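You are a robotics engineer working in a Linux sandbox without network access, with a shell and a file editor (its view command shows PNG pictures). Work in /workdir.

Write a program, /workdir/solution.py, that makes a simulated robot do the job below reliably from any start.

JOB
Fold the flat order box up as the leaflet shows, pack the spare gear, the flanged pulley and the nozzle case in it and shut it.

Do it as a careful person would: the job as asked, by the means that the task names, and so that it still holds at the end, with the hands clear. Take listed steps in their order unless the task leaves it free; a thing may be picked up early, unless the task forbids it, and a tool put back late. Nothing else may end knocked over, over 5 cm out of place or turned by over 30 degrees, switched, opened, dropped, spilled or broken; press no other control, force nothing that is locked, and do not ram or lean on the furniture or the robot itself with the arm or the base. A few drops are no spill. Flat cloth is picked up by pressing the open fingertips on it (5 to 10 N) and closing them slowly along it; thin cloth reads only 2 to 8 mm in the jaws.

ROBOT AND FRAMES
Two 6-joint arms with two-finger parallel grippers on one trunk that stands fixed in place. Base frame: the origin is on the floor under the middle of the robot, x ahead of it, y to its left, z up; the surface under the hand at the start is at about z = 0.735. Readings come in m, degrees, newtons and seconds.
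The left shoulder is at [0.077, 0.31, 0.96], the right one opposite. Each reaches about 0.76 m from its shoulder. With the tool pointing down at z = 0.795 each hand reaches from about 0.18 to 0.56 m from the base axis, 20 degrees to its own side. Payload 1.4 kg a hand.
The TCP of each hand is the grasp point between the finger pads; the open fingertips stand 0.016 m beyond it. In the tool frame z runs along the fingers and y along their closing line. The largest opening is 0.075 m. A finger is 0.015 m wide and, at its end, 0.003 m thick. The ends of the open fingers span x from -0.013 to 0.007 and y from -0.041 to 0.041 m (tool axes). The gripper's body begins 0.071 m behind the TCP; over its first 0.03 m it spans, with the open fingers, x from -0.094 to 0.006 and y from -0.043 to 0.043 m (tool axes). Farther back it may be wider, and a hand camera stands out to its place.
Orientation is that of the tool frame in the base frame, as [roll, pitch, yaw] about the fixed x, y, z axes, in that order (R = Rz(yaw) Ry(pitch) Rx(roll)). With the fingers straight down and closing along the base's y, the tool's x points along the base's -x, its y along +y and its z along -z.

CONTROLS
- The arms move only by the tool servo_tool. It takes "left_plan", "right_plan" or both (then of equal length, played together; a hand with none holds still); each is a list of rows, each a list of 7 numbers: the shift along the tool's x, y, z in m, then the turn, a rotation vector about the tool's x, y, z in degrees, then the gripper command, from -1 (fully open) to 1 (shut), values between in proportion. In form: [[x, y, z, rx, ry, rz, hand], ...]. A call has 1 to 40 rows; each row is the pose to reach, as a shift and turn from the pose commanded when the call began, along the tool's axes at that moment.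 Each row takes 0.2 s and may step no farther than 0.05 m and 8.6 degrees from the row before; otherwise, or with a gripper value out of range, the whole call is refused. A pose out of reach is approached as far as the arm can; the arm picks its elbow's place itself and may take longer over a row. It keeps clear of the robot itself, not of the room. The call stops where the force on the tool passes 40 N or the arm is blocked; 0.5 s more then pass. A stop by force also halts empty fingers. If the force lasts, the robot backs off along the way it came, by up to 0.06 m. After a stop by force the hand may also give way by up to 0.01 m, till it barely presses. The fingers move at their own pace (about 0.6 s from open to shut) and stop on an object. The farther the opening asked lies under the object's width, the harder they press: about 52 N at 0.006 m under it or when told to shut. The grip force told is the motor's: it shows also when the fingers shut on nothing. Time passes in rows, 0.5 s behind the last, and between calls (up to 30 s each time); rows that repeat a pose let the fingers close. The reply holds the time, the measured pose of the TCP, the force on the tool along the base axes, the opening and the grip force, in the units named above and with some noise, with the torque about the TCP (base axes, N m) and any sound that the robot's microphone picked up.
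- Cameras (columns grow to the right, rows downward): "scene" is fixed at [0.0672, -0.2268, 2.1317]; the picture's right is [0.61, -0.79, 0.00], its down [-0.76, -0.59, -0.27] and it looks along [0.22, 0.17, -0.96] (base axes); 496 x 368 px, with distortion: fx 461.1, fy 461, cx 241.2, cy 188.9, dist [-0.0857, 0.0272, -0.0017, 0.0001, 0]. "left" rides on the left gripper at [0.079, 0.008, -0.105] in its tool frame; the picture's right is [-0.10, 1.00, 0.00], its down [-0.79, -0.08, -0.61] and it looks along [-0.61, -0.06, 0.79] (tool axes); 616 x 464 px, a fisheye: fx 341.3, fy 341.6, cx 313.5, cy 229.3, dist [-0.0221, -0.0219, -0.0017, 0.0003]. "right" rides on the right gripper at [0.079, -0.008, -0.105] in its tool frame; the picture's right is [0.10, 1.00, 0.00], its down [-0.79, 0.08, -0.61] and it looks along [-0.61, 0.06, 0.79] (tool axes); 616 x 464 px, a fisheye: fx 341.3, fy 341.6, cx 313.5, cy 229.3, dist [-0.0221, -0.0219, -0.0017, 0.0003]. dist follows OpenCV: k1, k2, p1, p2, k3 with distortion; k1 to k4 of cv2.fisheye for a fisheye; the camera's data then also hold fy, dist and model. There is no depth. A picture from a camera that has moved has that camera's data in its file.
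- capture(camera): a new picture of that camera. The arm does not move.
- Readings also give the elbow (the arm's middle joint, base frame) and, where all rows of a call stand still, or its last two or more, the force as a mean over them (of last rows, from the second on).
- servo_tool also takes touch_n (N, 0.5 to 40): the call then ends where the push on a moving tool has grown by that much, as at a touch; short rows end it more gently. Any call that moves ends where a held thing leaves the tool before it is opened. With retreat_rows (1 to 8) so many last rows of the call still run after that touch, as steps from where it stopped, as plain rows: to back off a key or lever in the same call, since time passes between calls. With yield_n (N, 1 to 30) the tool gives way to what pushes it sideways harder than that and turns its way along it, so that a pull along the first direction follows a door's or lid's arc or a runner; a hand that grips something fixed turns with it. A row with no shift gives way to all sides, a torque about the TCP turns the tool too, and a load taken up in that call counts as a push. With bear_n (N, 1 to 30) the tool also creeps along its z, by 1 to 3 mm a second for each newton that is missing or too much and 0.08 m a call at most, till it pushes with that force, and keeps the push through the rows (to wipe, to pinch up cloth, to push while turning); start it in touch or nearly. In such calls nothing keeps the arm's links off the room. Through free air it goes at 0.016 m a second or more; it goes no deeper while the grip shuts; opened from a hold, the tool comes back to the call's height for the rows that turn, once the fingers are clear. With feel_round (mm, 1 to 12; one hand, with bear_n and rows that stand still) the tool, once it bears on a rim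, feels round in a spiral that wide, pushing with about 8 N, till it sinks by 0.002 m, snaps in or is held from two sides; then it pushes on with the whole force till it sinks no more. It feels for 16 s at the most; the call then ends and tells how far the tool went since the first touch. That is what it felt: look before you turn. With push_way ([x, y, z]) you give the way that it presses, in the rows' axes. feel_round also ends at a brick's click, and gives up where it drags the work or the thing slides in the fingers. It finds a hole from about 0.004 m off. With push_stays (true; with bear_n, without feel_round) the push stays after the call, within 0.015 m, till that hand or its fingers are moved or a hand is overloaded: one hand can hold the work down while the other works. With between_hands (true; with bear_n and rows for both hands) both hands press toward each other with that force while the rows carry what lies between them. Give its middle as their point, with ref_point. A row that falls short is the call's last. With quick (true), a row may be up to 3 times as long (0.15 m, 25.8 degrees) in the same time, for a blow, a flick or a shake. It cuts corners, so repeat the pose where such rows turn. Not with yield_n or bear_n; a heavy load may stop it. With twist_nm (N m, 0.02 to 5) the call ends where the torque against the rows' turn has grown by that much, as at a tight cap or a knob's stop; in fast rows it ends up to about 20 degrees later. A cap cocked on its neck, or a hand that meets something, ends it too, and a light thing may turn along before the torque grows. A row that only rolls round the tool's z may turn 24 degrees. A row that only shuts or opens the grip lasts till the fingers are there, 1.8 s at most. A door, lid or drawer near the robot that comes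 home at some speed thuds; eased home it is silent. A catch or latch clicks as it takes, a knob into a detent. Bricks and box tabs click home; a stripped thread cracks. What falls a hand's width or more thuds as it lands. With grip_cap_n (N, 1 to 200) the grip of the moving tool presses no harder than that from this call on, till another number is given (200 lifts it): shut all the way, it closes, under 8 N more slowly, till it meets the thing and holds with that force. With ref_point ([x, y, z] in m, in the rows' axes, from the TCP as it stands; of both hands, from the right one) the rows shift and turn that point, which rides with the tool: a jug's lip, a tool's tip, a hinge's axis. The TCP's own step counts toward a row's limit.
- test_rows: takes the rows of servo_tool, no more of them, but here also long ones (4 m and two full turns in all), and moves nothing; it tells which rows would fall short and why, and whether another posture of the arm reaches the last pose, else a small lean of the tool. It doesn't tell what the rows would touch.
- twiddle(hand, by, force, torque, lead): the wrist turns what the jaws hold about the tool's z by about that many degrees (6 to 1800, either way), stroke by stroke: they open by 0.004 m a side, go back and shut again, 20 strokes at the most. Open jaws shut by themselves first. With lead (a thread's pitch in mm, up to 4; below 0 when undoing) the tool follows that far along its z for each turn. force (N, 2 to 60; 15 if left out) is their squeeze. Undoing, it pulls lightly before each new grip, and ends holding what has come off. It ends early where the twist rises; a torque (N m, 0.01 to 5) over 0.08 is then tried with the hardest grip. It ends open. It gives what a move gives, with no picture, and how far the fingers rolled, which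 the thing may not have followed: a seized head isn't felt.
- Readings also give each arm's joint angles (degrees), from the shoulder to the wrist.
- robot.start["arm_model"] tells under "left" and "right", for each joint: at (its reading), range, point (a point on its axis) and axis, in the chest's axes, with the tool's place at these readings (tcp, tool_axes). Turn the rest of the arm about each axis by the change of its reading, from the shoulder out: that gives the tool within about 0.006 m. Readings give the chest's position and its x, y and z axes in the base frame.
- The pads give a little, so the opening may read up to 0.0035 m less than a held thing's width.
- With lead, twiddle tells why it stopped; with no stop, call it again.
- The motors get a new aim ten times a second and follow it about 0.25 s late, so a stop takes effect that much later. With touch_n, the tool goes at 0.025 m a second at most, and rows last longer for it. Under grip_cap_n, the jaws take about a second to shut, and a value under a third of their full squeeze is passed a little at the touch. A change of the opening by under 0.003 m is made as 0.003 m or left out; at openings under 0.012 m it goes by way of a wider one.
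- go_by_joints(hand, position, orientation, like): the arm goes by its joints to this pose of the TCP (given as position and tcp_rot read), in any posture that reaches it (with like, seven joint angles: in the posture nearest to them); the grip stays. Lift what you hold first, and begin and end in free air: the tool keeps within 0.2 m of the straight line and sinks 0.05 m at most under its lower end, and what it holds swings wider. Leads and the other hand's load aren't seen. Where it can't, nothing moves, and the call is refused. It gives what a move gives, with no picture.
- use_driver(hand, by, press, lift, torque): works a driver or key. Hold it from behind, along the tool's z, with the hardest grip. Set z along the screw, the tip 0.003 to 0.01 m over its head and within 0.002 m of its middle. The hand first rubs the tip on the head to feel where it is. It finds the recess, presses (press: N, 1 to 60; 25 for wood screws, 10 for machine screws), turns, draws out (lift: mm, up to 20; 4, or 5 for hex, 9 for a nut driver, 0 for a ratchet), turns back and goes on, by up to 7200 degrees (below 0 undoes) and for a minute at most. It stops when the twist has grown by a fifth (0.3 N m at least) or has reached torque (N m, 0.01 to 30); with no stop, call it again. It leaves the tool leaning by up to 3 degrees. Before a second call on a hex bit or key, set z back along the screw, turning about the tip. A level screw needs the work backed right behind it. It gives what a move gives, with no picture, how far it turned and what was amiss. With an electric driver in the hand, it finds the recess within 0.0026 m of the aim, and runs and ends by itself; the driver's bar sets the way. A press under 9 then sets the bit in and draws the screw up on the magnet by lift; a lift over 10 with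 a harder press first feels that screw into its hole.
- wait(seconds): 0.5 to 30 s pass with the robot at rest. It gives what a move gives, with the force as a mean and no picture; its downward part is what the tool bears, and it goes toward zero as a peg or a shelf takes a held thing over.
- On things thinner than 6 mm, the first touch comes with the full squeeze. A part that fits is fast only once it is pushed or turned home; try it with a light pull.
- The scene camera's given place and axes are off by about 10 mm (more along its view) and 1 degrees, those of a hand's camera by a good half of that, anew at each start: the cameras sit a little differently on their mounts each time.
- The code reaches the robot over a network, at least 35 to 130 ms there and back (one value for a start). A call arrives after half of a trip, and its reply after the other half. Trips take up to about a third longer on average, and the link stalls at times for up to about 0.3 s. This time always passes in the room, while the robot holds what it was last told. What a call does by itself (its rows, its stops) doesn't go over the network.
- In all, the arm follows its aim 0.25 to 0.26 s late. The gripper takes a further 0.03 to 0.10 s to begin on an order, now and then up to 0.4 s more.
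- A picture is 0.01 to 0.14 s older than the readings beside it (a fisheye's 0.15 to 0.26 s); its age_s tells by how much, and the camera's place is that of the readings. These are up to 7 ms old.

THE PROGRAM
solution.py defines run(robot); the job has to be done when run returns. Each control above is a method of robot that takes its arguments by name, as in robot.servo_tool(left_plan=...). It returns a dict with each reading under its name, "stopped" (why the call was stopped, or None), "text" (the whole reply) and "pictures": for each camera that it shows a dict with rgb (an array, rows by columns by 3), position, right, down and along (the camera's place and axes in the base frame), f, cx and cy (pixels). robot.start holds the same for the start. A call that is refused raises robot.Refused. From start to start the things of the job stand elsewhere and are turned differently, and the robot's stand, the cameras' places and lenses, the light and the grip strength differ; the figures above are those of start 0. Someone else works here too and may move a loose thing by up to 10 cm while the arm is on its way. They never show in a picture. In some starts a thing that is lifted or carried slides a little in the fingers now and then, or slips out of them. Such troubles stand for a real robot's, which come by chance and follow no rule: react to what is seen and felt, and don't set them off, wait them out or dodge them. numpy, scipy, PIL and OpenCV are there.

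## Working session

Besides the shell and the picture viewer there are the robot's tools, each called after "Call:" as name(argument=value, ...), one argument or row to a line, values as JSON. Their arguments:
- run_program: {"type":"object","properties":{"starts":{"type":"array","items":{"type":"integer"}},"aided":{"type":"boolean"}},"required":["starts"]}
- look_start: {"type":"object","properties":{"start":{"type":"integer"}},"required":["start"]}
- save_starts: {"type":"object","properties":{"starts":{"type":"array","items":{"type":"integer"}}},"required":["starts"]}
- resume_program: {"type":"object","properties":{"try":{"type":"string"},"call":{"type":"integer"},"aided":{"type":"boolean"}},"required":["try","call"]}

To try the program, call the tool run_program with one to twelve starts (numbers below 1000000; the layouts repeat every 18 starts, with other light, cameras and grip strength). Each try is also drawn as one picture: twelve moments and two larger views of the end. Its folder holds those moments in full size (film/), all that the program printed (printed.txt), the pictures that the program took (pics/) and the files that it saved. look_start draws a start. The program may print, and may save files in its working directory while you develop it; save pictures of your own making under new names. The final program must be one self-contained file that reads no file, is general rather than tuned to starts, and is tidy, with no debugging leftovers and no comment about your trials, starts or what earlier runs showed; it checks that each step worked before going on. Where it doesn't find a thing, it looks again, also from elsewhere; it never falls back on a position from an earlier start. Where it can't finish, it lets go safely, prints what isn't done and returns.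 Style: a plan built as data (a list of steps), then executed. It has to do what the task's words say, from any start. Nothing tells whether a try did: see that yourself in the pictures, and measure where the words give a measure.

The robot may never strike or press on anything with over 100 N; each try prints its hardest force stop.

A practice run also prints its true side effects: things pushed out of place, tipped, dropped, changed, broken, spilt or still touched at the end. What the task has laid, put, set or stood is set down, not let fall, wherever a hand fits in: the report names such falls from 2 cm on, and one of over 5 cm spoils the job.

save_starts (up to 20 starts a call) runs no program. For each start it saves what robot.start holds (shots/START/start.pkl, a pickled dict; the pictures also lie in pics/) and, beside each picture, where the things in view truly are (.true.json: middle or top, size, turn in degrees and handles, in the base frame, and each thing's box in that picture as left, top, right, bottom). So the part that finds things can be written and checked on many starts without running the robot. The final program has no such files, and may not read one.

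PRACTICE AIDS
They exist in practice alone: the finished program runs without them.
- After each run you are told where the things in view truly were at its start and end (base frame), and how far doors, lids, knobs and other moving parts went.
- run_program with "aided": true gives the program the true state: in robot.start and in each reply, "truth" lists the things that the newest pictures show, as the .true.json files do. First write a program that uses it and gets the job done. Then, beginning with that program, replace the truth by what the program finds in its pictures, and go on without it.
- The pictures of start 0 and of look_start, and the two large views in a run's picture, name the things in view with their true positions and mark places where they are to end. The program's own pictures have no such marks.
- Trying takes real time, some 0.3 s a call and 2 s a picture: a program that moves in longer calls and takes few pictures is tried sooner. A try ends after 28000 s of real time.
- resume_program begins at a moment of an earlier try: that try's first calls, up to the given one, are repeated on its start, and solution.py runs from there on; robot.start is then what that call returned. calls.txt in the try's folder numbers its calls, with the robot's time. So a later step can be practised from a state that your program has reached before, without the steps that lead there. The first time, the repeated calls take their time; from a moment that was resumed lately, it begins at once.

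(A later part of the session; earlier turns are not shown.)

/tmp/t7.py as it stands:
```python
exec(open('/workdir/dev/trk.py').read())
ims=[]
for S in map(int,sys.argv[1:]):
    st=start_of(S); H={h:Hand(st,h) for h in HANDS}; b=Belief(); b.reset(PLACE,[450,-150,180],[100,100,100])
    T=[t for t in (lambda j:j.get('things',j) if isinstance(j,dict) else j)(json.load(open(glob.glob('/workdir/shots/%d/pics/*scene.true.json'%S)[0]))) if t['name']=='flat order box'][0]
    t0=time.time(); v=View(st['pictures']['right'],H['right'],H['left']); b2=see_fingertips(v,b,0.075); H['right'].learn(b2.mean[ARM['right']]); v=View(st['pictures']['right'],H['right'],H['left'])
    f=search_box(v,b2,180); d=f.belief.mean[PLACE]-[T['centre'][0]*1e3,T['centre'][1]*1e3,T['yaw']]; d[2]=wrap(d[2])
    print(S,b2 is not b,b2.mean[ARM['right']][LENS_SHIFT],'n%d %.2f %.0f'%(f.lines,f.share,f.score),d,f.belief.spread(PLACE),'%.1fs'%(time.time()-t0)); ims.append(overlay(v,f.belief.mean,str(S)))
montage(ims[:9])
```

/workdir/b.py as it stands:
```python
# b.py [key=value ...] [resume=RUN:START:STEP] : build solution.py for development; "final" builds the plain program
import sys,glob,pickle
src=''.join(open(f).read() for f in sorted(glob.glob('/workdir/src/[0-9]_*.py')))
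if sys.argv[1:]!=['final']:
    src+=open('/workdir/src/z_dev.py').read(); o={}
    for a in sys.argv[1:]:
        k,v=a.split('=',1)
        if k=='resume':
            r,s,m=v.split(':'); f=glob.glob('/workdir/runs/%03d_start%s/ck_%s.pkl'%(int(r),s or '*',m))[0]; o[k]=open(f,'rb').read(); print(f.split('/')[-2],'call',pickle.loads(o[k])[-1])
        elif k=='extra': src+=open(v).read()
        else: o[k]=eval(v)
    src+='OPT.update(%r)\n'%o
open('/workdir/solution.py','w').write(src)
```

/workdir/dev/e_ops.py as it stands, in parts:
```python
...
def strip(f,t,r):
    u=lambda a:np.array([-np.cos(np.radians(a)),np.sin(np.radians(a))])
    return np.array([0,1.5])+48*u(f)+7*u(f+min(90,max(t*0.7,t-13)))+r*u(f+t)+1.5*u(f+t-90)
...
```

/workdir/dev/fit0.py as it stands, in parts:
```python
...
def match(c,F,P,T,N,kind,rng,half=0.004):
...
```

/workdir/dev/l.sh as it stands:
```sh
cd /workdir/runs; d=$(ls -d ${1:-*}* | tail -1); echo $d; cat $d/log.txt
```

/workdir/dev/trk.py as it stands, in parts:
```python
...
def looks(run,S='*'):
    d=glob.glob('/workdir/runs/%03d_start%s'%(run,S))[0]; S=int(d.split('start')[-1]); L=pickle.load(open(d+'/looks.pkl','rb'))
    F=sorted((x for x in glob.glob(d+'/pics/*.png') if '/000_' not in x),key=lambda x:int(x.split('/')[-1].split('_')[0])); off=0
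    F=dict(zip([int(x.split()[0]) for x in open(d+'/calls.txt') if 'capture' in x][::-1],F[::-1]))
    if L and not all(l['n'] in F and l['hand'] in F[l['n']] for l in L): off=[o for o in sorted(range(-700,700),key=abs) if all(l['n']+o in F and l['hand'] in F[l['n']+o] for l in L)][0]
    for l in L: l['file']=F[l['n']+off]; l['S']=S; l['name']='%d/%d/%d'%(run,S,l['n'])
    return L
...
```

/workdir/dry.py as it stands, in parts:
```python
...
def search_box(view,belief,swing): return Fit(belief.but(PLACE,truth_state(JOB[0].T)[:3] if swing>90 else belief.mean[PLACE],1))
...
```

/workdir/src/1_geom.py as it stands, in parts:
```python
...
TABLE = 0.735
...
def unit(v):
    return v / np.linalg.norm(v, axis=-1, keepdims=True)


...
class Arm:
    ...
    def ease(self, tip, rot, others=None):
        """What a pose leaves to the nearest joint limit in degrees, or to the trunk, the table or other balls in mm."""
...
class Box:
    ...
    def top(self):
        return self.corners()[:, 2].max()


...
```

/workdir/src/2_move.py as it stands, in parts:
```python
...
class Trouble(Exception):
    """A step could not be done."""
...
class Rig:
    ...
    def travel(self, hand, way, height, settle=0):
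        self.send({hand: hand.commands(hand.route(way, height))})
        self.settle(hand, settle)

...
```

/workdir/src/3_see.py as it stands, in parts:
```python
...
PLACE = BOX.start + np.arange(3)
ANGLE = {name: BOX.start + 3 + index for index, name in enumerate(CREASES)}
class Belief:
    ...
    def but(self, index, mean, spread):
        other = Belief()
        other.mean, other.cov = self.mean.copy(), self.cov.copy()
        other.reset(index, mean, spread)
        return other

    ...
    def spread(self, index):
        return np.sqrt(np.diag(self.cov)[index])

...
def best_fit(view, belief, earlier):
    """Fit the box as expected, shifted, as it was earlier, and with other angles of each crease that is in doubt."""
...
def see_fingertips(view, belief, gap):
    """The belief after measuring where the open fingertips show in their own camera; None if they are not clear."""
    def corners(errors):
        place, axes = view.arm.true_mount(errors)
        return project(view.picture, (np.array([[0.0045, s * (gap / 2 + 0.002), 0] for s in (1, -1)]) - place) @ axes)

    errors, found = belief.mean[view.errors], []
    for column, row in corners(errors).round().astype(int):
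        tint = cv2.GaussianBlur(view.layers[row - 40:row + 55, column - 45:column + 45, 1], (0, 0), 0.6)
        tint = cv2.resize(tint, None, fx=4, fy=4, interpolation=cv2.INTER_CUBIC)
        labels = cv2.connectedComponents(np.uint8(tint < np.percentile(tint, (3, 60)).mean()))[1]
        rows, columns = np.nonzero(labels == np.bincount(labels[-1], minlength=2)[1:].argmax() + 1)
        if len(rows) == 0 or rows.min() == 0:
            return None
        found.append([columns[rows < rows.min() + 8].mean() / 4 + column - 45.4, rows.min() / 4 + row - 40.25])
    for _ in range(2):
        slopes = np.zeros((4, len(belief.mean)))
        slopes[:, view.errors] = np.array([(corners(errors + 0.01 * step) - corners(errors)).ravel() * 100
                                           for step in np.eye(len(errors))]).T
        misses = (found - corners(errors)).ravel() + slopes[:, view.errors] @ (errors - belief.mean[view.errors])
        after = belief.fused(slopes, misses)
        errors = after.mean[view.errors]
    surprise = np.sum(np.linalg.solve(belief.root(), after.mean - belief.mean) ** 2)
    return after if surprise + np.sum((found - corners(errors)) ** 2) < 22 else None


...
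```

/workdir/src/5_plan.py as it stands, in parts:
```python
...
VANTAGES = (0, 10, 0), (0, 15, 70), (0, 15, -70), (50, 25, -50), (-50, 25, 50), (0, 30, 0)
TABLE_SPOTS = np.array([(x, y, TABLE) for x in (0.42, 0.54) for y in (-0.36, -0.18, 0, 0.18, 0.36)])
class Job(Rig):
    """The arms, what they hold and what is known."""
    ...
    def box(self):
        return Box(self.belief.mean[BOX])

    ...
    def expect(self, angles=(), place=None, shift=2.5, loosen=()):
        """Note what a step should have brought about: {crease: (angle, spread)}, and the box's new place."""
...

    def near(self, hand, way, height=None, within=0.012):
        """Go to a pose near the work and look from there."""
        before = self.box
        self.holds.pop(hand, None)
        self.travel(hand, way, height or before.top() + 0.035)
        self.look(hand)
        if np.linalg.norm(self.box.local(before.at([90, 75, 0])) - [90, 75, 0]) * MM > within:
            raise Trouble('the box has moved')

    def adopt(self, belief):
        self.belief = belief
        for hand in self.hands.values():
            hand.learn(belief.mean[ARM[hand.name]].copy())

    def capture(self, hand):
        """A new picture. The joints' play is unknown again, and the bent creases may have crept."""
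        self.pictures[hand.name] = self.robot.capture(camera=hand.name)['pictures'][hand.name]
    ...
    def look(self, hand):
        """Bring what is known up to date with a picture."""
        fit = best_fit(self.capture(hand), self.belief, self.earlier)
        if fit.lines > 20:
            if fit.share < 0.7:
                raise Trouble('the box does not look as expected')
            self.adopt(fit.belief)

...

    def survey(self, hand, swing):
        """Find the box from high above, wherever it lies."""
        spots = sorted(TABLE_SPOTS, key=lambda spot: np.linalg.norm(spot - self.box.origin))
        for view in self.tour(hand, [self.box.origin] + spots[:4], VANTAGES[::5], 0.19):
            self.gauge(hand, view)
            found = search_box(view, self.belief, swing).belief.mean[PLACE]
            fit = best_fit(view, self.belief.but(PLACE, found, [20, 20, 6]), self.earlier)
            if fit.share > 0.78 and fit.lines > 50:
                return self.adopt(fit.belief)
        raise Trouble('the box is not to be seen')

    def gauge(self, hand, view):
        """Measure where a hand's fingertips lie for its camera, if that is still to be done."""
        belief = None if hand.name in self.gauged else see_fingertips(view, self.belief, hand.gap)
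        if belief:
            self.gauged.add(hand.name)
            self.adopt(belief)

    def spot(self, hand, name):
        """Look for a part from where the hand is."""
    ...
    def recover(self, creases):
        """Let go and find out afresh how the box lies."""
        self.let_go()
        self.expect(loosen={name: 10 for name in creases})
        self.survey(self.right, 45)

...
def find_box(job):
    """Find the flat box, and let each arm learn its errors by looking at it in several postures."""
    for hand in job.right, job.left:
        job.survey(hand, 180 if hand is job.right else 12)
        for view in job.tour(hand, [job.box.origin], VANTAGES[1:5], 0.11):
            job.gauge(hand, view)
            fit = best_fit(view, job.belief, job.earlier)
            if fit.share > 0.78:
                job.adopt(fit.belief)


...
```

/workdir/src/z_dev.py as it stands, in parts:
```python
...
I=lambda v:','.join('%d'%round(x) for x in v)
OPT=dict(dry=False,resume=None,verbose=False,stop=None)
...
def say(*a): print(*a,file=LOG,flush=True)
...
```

View /workdir/m0.png

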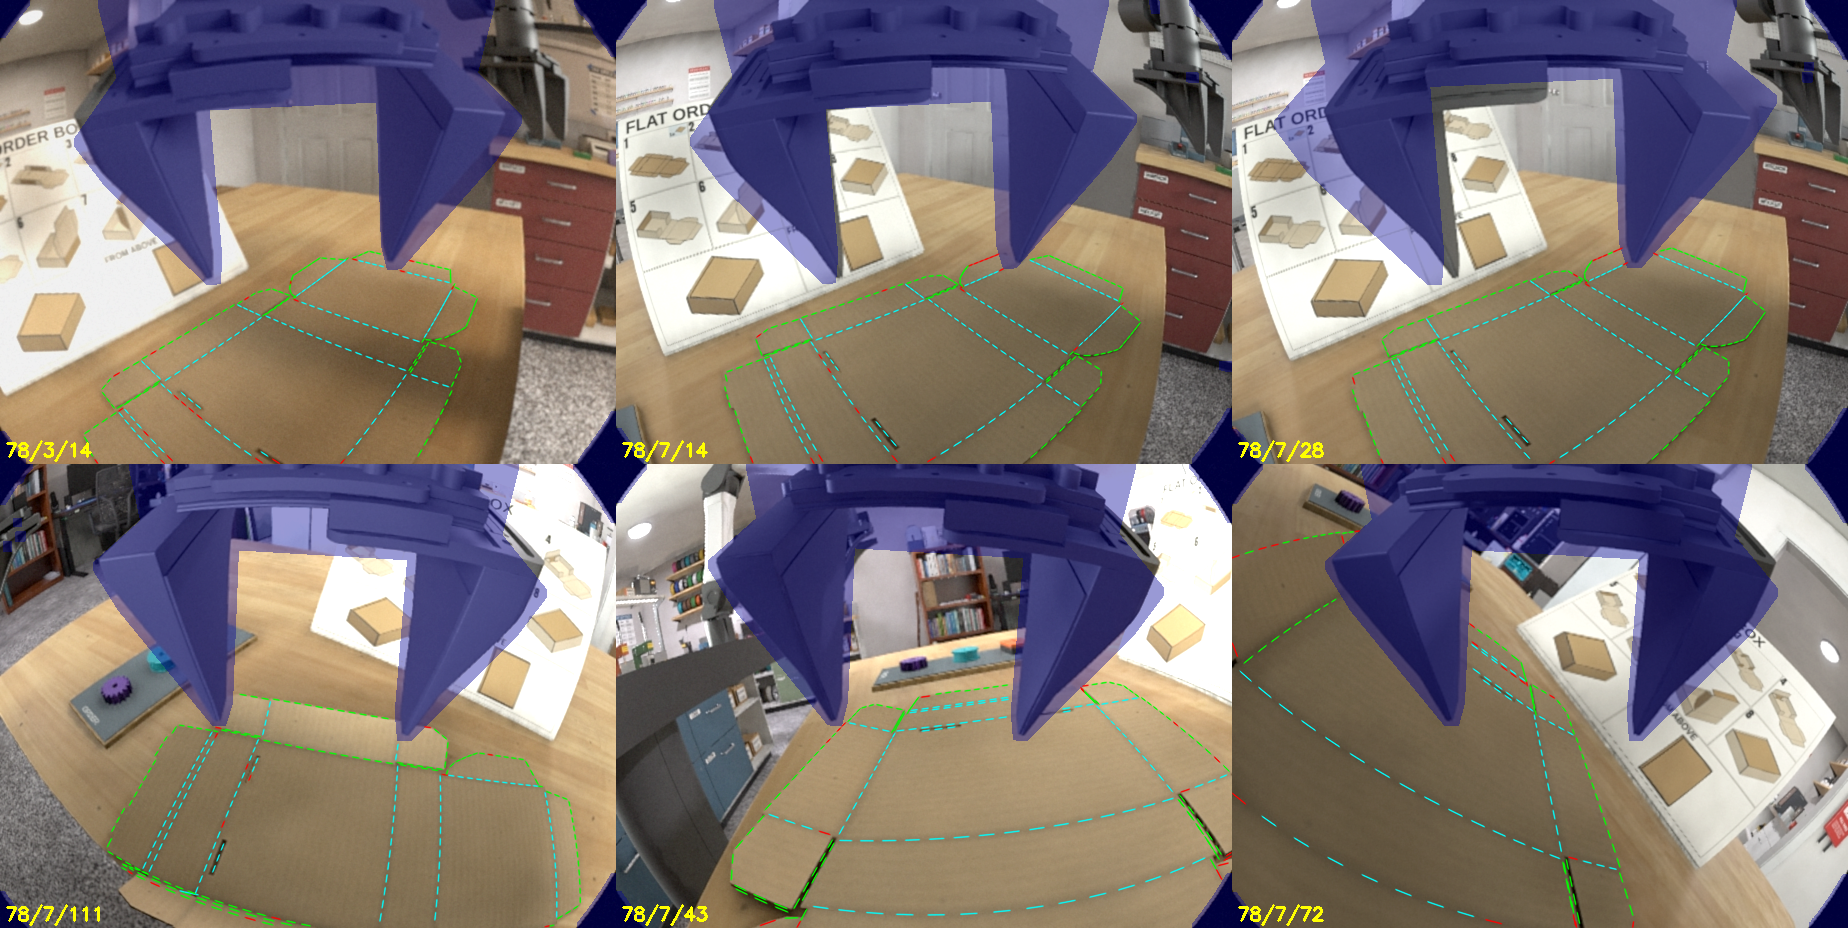

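```bash
cd /workdir; python3 - <<'E'
s=open('src/3_see.py').read()
def rep(a,b,n=1):
    global s
    assert s.count(a)==n,(a,s.count(a)); s=s.replace(a,b)
a=s.index("        tint = cv2.GaussianBlur(view.layers[row - 40"); b=s.index("    for _ in range(2):\n        slopes = np.zeros((4")
s=s[:a]+'''        window = view.layers[row - 35:row + 45, column - 40:column + 40]
        tint = cv2.resize(cv2.GaussianBlur(window[..., 1], (0, 0), 0.6), None, fx=4, fy=4, interpolation=cv2.INTER_CUBIC)
        labels = cv2.connectedComponents(np.uint8(tint < np.percentile(tint, (3, 60)).mean()))[1]
        rows, columns = np.nonzero(labels == np.bincount(labels[-1], minlength=2)[1:].argmax() + 1)
        if not 24 < rows.min(initial=999) < 260 or window[:rows.min() // 4, :, 3].mean() < 0.97:
            return None
        if np.ptp(columns[rows < rows.min() + 40]) > 60 or np.ptp(columns[rows < rows.min() + 16]) < 8:
            return None
        found.append([columns[rows < rows.min() + 8].mean() / 4 + column - 40.4, rows.min() / 4 + row - 35.25])
'''+s[b:]
open('src/3_see.py','w').write(s)
s=open('src/5_plan.py').read()
a=s.index("    def near(self"); b=s.index("    def adopt(")
s=s[:a]+'''    def near(self, hand, way, height=None, within=0.012):
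        """Go to a pose near the work and look from there; follow the box if it lies a little elsewhere."""
        self.holds.pop(hand, None)
        for _ in range(3):
            before = self.box
            self.travel(hand, way, height or before.top() + 0.035)
            self.look(hand)
            spin = self.box.rot @ before.rot.T
            old, way = way, way.but(tip=self.box.origin + spin @ (way.tip - before.origin), rot=spin @ way.rot)
            if np.linalg.norm(way.tip - old.tip) < within:
                return
            if np.linalg.norm(self.box.origin - before.origin) > 0.03:
                break
        raise Trouble('the box has moved')

'''+s[b:]
a=s.index("    def survey(self"); b=s.index("    def gauge(")
s=s[:a]+'''    def survey(self, hand, swing):
        """Find the box from high above, wherever it lies."""
        spots = sorted(TABLE_SPOTS, key=lambda spot: np.linalg.norm(spot - self.box.origin))
        for view in self.tour(hand, [self.near_side(hand)] + spots[:4], VANTAGES[::5], 0.19):
            self.gauge(hand, view)
            found = search_box(view, self.belief, swing).belief.mean[PLACE]
            fit = best_fit(view, self.belief.but(PLACE, found, [20, 20, 6]), self.earlier)
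            if self.belief.spread(PLACE).max() < 30:
                fit = max(fit, best_fit(view, self.belief, self.earlier), key=lambda new: new.score + 8 * (new is not fit))
            if fit.share > 0.78 and fit.lines > 50:
                return self.adopt(fit.belief)
        raise Trouble('the box is not to be seen')

    def near_side(self, hand):
        """The middle of the box's floor, or the point toward it where a hand still looks down with ease."""
        foot = np.r_[hand.arm.points[0][:2], TABLE]
        return foot + unit(self.box.origin - foot) * min(0.46, np.linalg.norm(self.box.origin - foot))

'''+s[b:]
rep("job.tour(hand, [job.box.origin], VANTAGES[1:5], 0.11)","job.tour(hand, [job.near_side(hand)], VANTAGES[1:5], 0.11)")
rep('''        self.expect(loosen={name: 10 for name in creases})
''','''        changed = [name for name, index in ANGLE.items() if abs(self.belief.mean - self.earlier)[index] > 5]
        self.expect(loosen={name: 10 for name in (*creases, *changed)})
''')
open('src/5_plan.py','w').write(s)
E
python3 b.py verbose=0
cat > /tmp/snip.py <<'E'
_t=Job.tour
def tour(s,h,*a):
    for v in _t(s,h,*a): say('  ',h.name[0],I(h.tip*1e3)); yield v
Job.tour=tour; OPT['stop']=1
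E
for s in 0 2 7 12; do python3 dry.py $s "$(cat /tmp/snip.py)" | sed -n 3p; done; python3 /tmp/t7.py $(seq 0 17) | cut -c1-32 | tr '\n' ';'
```

```text
00 find the box  r 415,-193,922 r 429,-191,841 r 429,-191,841 r 437,-226,835 r 417,-157,835 l 331,-30,922 l 334,-34,841 l 334,-34,841 l 305,-55,835 l 360,-10,835
00 find the box  r 440,-194,922 r 457,-205,841 r 457,-205,841 r 464,-240,835 r 448,-170,835 l 337,-25,922 l 340,-28,841 l 340,-28,841 l 312,-50,835 l 366,-4,835
00 find the box  r 369,-157,922 r 477,-198,841 r 477,-198,841 r 484,-233,835 r 467,-164,835 l 347,-17,922 l 350,-20,841 l 350,-20,841 l 323,-43,835 l 375,5,835
00 find the box  r 446,-223,922 r 431,-197,841 r 431,-197,841 r 439,-231,835 r 420,-163,835 l 330,-31,922 l 333,-35,841 l 333,-35,841 l 304,-56,835 l 359,-11,835
0 True [ 1.5 -5.2 -0.9] n228 0.9;1 True [3.9 1.2 2.1] n193 0.93 1;2 True [ 4.9 -6.9 -2.7] n222 0.9;3 True [-6.3  2.1  2.7] n192 0.9;4 True [-2.7 -1.6  4.8] n233 0.8;5 True [-0.4  1.5 -8.6] n169 0.9;6 True [ 1.9 -3.5 -7.8] n227 0.9;7 True [-0.5  3.4  5.6] n181 0.9;8 True [ 3.5  1.  -8.4] n203 0.9;9 True [ 5.7  0.8 -6.1] n233 0.9;Traceback (most recent call last):
  File "/tmp/t7.py", line 6, in <module>
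    t0=time.time(); v=View(st['pictures']['right'],H['right'],H['left']); b2=see_fingertips(v,b,0.075); H['right'].learn(b2.mean[ARM['right']]); v=View(st['pictures']['right'],H['right'],H['left'])
                                                                                                                         ^^^^^^^
AttributeError: 'NoneType' object has no attribute 'mean'
```

Call:
run_program(
  starts=[7,3],
  aided=true,
)

```text
start 7: the program ran to its end; ended at 724 s after 337 calls; force stops 1, the hardest at 40 N; side effects: order box is still touched; picture: runs/079_start7/film.png
truly, at the start (base frame, m): flat order box middle [0.505, -0.191, 0.736], turned 164.0 degrees; spare gear middle [0.437, 0.154, 0.754], turned -96.0 degrees; flat order box inside top [0.505, -0.193, 0.738], turned 164.0 degrees; flanged pulley middle [0.52, 0.145, 0.754], turned -96.0 degrees; nozzle case middle [0.602, 0.135, 0.754], turned -92.0 degrees; flat order box right side middle [0.394, -0.16, 0.736], turned to 0.0 degrees (shut 90.0, open 0.0); order board middle [0.515, 0.145, 0.74], turned -96.0 degrees; flat order box right back ear middle [0.367, -0.256, 0.736], turned to 0.0 degrees (shut 90.0, open 0.0); flat order box right front ear middle [0.423, -0.061, 0.736], turned to -0.0 degrees (shut 90.0, open 0.0); flat order box right lid wing middle [0.349, -0.354, 0.736], turned to 0.0 degrees (shut 90.0, open 0.0); flat order box back wall middle [0.478, -0.288, 0.736], turned to -0.0 degrees (shut 90.0, open 0.0); flat order box front wall middle [0.533, -0.095, 0.736], turned to -0.0 degrees (shut 90.0, open 0.0); flat order box wall top middle [0.541, -0.068, 0.736], turned to -0.0 degrees (shut 90.0, open 0.0); flat order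 box inner wall middle [0.548, -0.042, 0.736], turned to 0.0 degrees (shut 90.0, open 0.0); flat order box lid middle [0.451, -0.38, 0.736], turned to 0.0 degrees (shut 90.0, open 0.0); flat order box left side middle [0.617, -0.223, 0.736], turned to 0.0 degrees (shut 90.0, open 0.0)
truly, at the end (base frame, m): flat order box middle [0.393, -0.151, 0.736], turned -168.0 degrees; spare gear middle [0.437, 0.154, 0.754], turned -96.0 degrees; flat order box inside top [0.394, -0.152, 0.738], turned -168.0 degrees; flanged pulley middle [0.52, 0.145, 0.754], turned -96.0 degrees; nozzle case middle [0.602, 0.135, 0.754], turned -92.0 degrees; flat order box back wall middle [0.414, -0.249, 0.736], turned to 0.2 degrees (shut 90.0, open 0.0); flat order box right back ear middle [0.346, -0.239, 0.761], turned to 82.2 degrees (shut 90.0, open 0.0); flat order box left back ear middle [0.473, -0.211, 0.761], turned to 83.6 degrees (shut 90.0, open 0.0); flat order box inner wall middle [0.375, -0.064, 0.793], turned to 46.5 degrees (shut 90.0, open 0.0); flat order box right side middle [0.304, -0.17, 0.761], turned to 89.6 degrees (shut 90.0, open 0.0); flat order box wall top middle [0.371, -0.045, 0.776], turned to 49.0 degrees (shut 90.0, open 0.0); flat order box left side middle [0.483, -0.131, 0.761], turned to 88.2 degrees (shut 90.0, open 0.0); flat order box right front ear middle [0.316, -0.091, 0.761], turned to 86.7 degrees (shut 90.0, open 0.0); flat order box front wall middle [0.374, -0.06, 0.754], turned to 48.0 degrees (shut 90.0, open 0.0); flat order box left front ear middle [0.439, -0.064, 0.761], turned to 85.5 degrees (shut 90.0, open 0.0); flat order box lid middle [0.435, -0.343, 0.737], turned to -0.2 degrees (shut 90.0, open 0.0)
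truly, parts that move: flat order box right side turns from 90 (shut) to 0 (open) degrees: 0 at the start, 0 to 153.1 on the way, 89.6 at the end; flat order box right back ear turns from 90 (shut) to 0 (open) degrees: 0 at the start, -43.2 to 159.7 on the way, 82.2 at the end; flat order box right front ear turns from 90 (shut) to 0 (open) degrees: -0 at the start, -42.8 to 156 on the way, 86.7 at the end; flat order box right lid wing turns from 90 (shut) to 0 (open) degrees: 0 at the start, 0 to 0 on the way, 0 at the end; flat order box back wall turns from 90 (shut) to 0 (open) degrees: -0 at the start, -0.4 to 2.1 on the way, 0.2 at the end; flat order box front wall turns from 90 (shut) to 0 (open) degrees: -0 at the start, -7.9 to 90.5 on the way, 48 at the end; flat order box wall top turns from 90 (shut) to 0 (open) degrees: -0 at the start, -0.2 to 98.5 on the way, 49 at the end; flat order box inner wall turns from 90 (shut) to 0 (open) degrees: 0 at the start, -1.4 to 80.5 on the way, 46.5 at the end

start 3: the program ran to its end; ended at 700 s after 327 calls; force stops 0; side effects: order box is still touched; picture: runs/079_start3/film.png
truly, at the start (base frame, m): flat order box middle [0.489, -0.182, 0.736], turned 177.0 degrees; spare gear middle [0.403, 0.12, 0.754], turned -78.0 degrees; flat order box inside top [0.489, -0.184, 0.738], turned 177.0 degrees; flanged pulley middle [0.484, 0.138, 0.754], turned -78.0 degrees; nozzle case middle [0.565, 0.156, 0.754], turned -74.0 degrees; flat order box right side middle [0.373, -0.176, 0.736], turned to 0.0 degrees (shut 90.0, open 0.0); flat order box right front ear middle [0.379, -0.074, 0.736], turned to -0.0 degrees (shut 90.0, open 0.0); flat order box right back ear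 middle [0.368, -0.276, 0.736], turned to 0.0 degrees (shut 90.0, open 0.0); flat order box front wall middle [0.494, -0.082, 0.736], turned to -0.0 degrees (shut 90.0, open 0.0); flat order box wall top middle [0.496, -0.054, 0.736], turned to -0.0 degrees (shut 90.0, open 0.0); flat order box inner wall middle [0.497, -0.028, 0.736], turned to 0.0 degrees (shut 90.0, open 0.0); flat order box back wall middle [0.483, -0.283, 0.736], turned to -0.0 degrees (shut 90.0, open 0.0); flat order box right lid wing middle [0.373, -0.376, 0.736], turned to 0.0 degrees (shut 90.0, open 0.0); flat order box lid middle [0.478, -0.378, 0.736], turned to 0.0 degrees (shut 90.0, open 0.0); flat order box left side middle [0.604, -0.189, 0.736], turned to 0.0 degrees (shut 90.0, open 0.0); flat order box left front ear middle [0.61, -0.087, 0.736], turned to -0.0 degrees (shut 90.0, open 0.0)
truly, at the end (base frame, m): flat order box middle [0.407, -0.15, 0.736], turned -164.0 degrees; spare gear middle [0.403, 0.12, 0.754], turned -78.0 degrees; flat order box inside top [0.407, -0.151, 0.738], turned -164.0 degrees; flanged pulley middle [0.484, 0.138, 0.754], turned -78.0 degrees; nozzle case middle [0.565, 0.156, 0.754], turned -74.0 degrees; flat order box back wall middle [0.435, -0.246, 0.736], turned to 0.2 degrees (shut 90.0, open 0.0); flat order box right back ear middle [0.365, -0.242, 0.762], turned to 81.4 degrees (shut 90.0, open 0.0); flat order box left back ear middle [0.491, -0.205, 0.761], turned to 83.4 degrees (shut 90.0, open 0.0); flat order box right side middle [0.318, -0.176, 0.761], turned to 87.5 degrees (shut 90.0, open 0.0); flat order box right front ear middle [0.324, -0.095, 0.762], turned to 84.4 degrees (shut 90.0, open 0.0); flat order box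 left side middle [0.495, -0.124, 0.761], turned to 88.0 degrees (shut 90.0, open 0.0); flat order box inner wall middle [0.381, -0.062, 0.793], turned to 47.1 degrees (shut 90.0, open 0.0); flat order box wall top middle [0.376, -0.044, 0.774], turned to 47.4 degrees (shut 90.0, open 0.0); flat order box front wall middle [0.38, -0.06, 0.754], turned to 45.3 degrees (shut 90.0, open 0.0); flat order box left front ear middle [0.446, -0.059, 0.762], turned to 84.8 degrees (shut 90.0, open 0.0); flat order box lid middle [0.462, -0.338, 0.737], turned to -0.1 degrees (shut 90.0, open 0.0)
truly, parts that move: flat order box right side turns from 90 (shut) to 0 (open) degrees: 0 at the start, 0 to 150 on the way, 87.5 at the end; flat order box right front ear turns from 90 (shut) to 0 (open) degrees: -0 at the start, -30.9 to 156.7 on the way, 84.4 at the end; flat order box right back ear turns from 90 (shut) to 0 (open) degrees: 0 at the start, -31.2 to 159 on the way, 81.4 at the end; flat order box front wall turns from 90 (shut) to 0 (open) degrees: -0 at the start, -7 to 91.1 on the way, 45.3 at the end; flat order box wall top turns from 90 (shut) to 0 (open) degrees: -0 at the start, -0.2 to 98.4 on the way, 47.4 at the end; flat order box inner wall turns from 90 (shut) to 0 (open) degrees: 0 at the start, -0.2 to 83.1 on the way, 47.1 at the end; flat order box back wall turns from 90 (shut) to 0 (open) degrees: -0 at the start, -0.9 to 1.8 on the way, 0.2 at the end; flat order box right lid wing turns from 90 (shut) to 0 (open) degrees: 0 at the start, 0 to 0.1 on the way, 0.1 at the end
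```

```bash
cd /workdir; cat > lg.py <<'E'
# lg.py RUN [START] [from-step[:to]] : compact log; without a step only tries, troubles and errors
import sys,glob,re
for d in sorted(glob.glob('/workdir/runs/%03d_start%s'%(int(sys.argv[1]),sys.argv[2] if len(sys.argv)>2 else '*'))):
    L=open(d+'/log.txt').read().split('\n')
    if len(sys.argv)>3:
        a,_,b=sys.argv[3].partition(':'); on=False
        for l in L:
            if l[:2].isdigit(): on=int(a)<=int(l[:2])<=int(b or a)
            if on: print(re.sub(r'(\s*\|)+',' |',l.strip())[:170])
        continue
    out=d.split('start')[-1]+':'
    for l in L:
        if l[:2].isdigit(): out+=' [%s]'%l[:2].lstrip('0')
        elif l.startswith(('LEFT','TROUBLE','  RECOVER')): out+=' <%s>'%l.strip()[:150 if l[0]=='T' else 70]
        elif re.match(r'  [lr]\d',l):
            v=re.findall(r'(\w+)~(-?\d+)',l.split('|')[0]); out+=''.join(' '+a+b for a,b in v[:3])+(',' if v else '')
            e=[x for x in re.findall(r' ([a-z]+[-+]\d+)',l.split('| E')[-1]) if '| E' in l and int(re.search(r'\d+',x).group())>6]
            if e: out+=' !%s:%s'%(l.split()[0],''.join(e))
            sh=int(l.split()[2][1:])
            if sh<78 and int(l.split()[1][1:])>20: out+=' ?%s.%d'%(l.split()[0],sh)
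    print(out)
E
python3 lg.py 79; python3 lg.py 79 3 11:12 | head -40
```

```text
3: [] [1] rs22, rs39, [2] rs38, ls18, ls34, [3] rs83, rs44, ls87 lfe-11 lbe-13, [4] rs82 rfe-9 rbe-10, rs89 rfe-14 rbe-17, [5] rs86 rfe81 rbe-14, [6] rbe82, [7] ls85 lbe80, lbe83, [8] lfe82, [9] t4, t7, t12, [10] t62, [11] f40 t46, [12] f47 t65 i28, !l251:t+18i-19 t64 i31 lfe83, !r255:t+16i-16 t64 i31 rs88, !r261:t+16i-16 t63 i32 lfe84, !r263:t+15i-15 t61 i34 lfe84, !l266:t+14i-13 f46 t66 i27, !l285:t+18i-20rfe+14 t62 i32 lfe83, !l287:t+15i-15rfe+14 f46 t51 i42, t48 i46 lfe83, f44 t70 i22, !l327:t+22i-25lfe+11 <LEFT ['roll the front wall over the ears']>
7: [] [1] rs21, rs35, [2] rs36, ls7, <RECOVER a move was stopped: stopped in row 7 (right hand): the force o> ls9, ls9, ls24, ls37, [3] rs86, rs47, ls88 lfe-12 lbe-13, [4] rs83 rfe-10 rbe-18, !r147:rbe-7 !r149:rbe-7 rs88 rfe-21 rbe-24, [5] rfe81, [6] rbe83, [7] lbe80, lbe83, [8] lfe79, [9] t3 rbe86, t7, t10, [10] t61, [11] f40 t46, [12] f51 t46 i52, t44 i53 rfe87, !l276:i+7 f46 t61 i36, !l295:t+12i-11 t58 i40 lfe81, !l297:t+9i-7 f44 t61 i34, !l316:t+12i-12 t59 i38 lfe81, !l318:t+10i-8 f47 t51 i45, <LEFT ['roll the front wall over the ears']>
11 lift the front wall (call 223, 524s)
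l225 n160 .91 | E -5,-5,-1
l230 n152 .93 f~40 t~46 | @416,-146,196 f=40 t=47 i=1 rs=83 ls=83 | E -7,-6,-1
12 roll the front wall over the ears (call 230, 540s)
l232 n123 .88 | E -6,-6,-1
l251 n132 .85 f~47 t~65(4) i~28(5) rfe~83 lfe~83(6) | f=51 i=47 rs=87 rfe=85 ls=88 lfe=86 | E -4,-7,-2 f-4 t+18 i-19 lfe-3
r255 n117 .89 t~64(4) i~31(4) lfe~83(6) | E -5,-6,-1 t+16 i-16 lfe-3
r261 n129 .92 t~64(4) i~31(4) rs~88 lfe~83(6) | @406,-149,196 | E -8,-7,0 t+16 i-16
r263 n131 .89 t~63(4) i~32(4) lfe~84(5) | E -7,-7,0 t+15 i-15
l266 n95 .96 t~61(3) i~34(3) lfe~84(5) | E -7,-6,0 t+14 i-13
l285 n134 .90 f~46 t~66(4) i~27(4) rfe~98 lfe~83(6) | f=47 | E -5,-6,-1 t+18 i-20 rfe+14
l287 n93 .91 t~62(3) i~32(3) lfe~83(6) | E -5,-6,-1 t+15 i-15 rfe+14
l306 n125 .88 f~46 t~51(4) i~42(5) rfe~85 lfe~83(6) | E -5,-6,-1 t+4 i-5
l308 n87 .93 t~48(4) i~46(4) lfe~83(6) | E -5,-5,0
l327 n129 .90 f~44 t~70(4) i~22(5) rfe~83 lfe~96(6) | E -6,-6,-1 t+22 i-25 lfe+11
LEFT ['roll the front wall over the ears']
```

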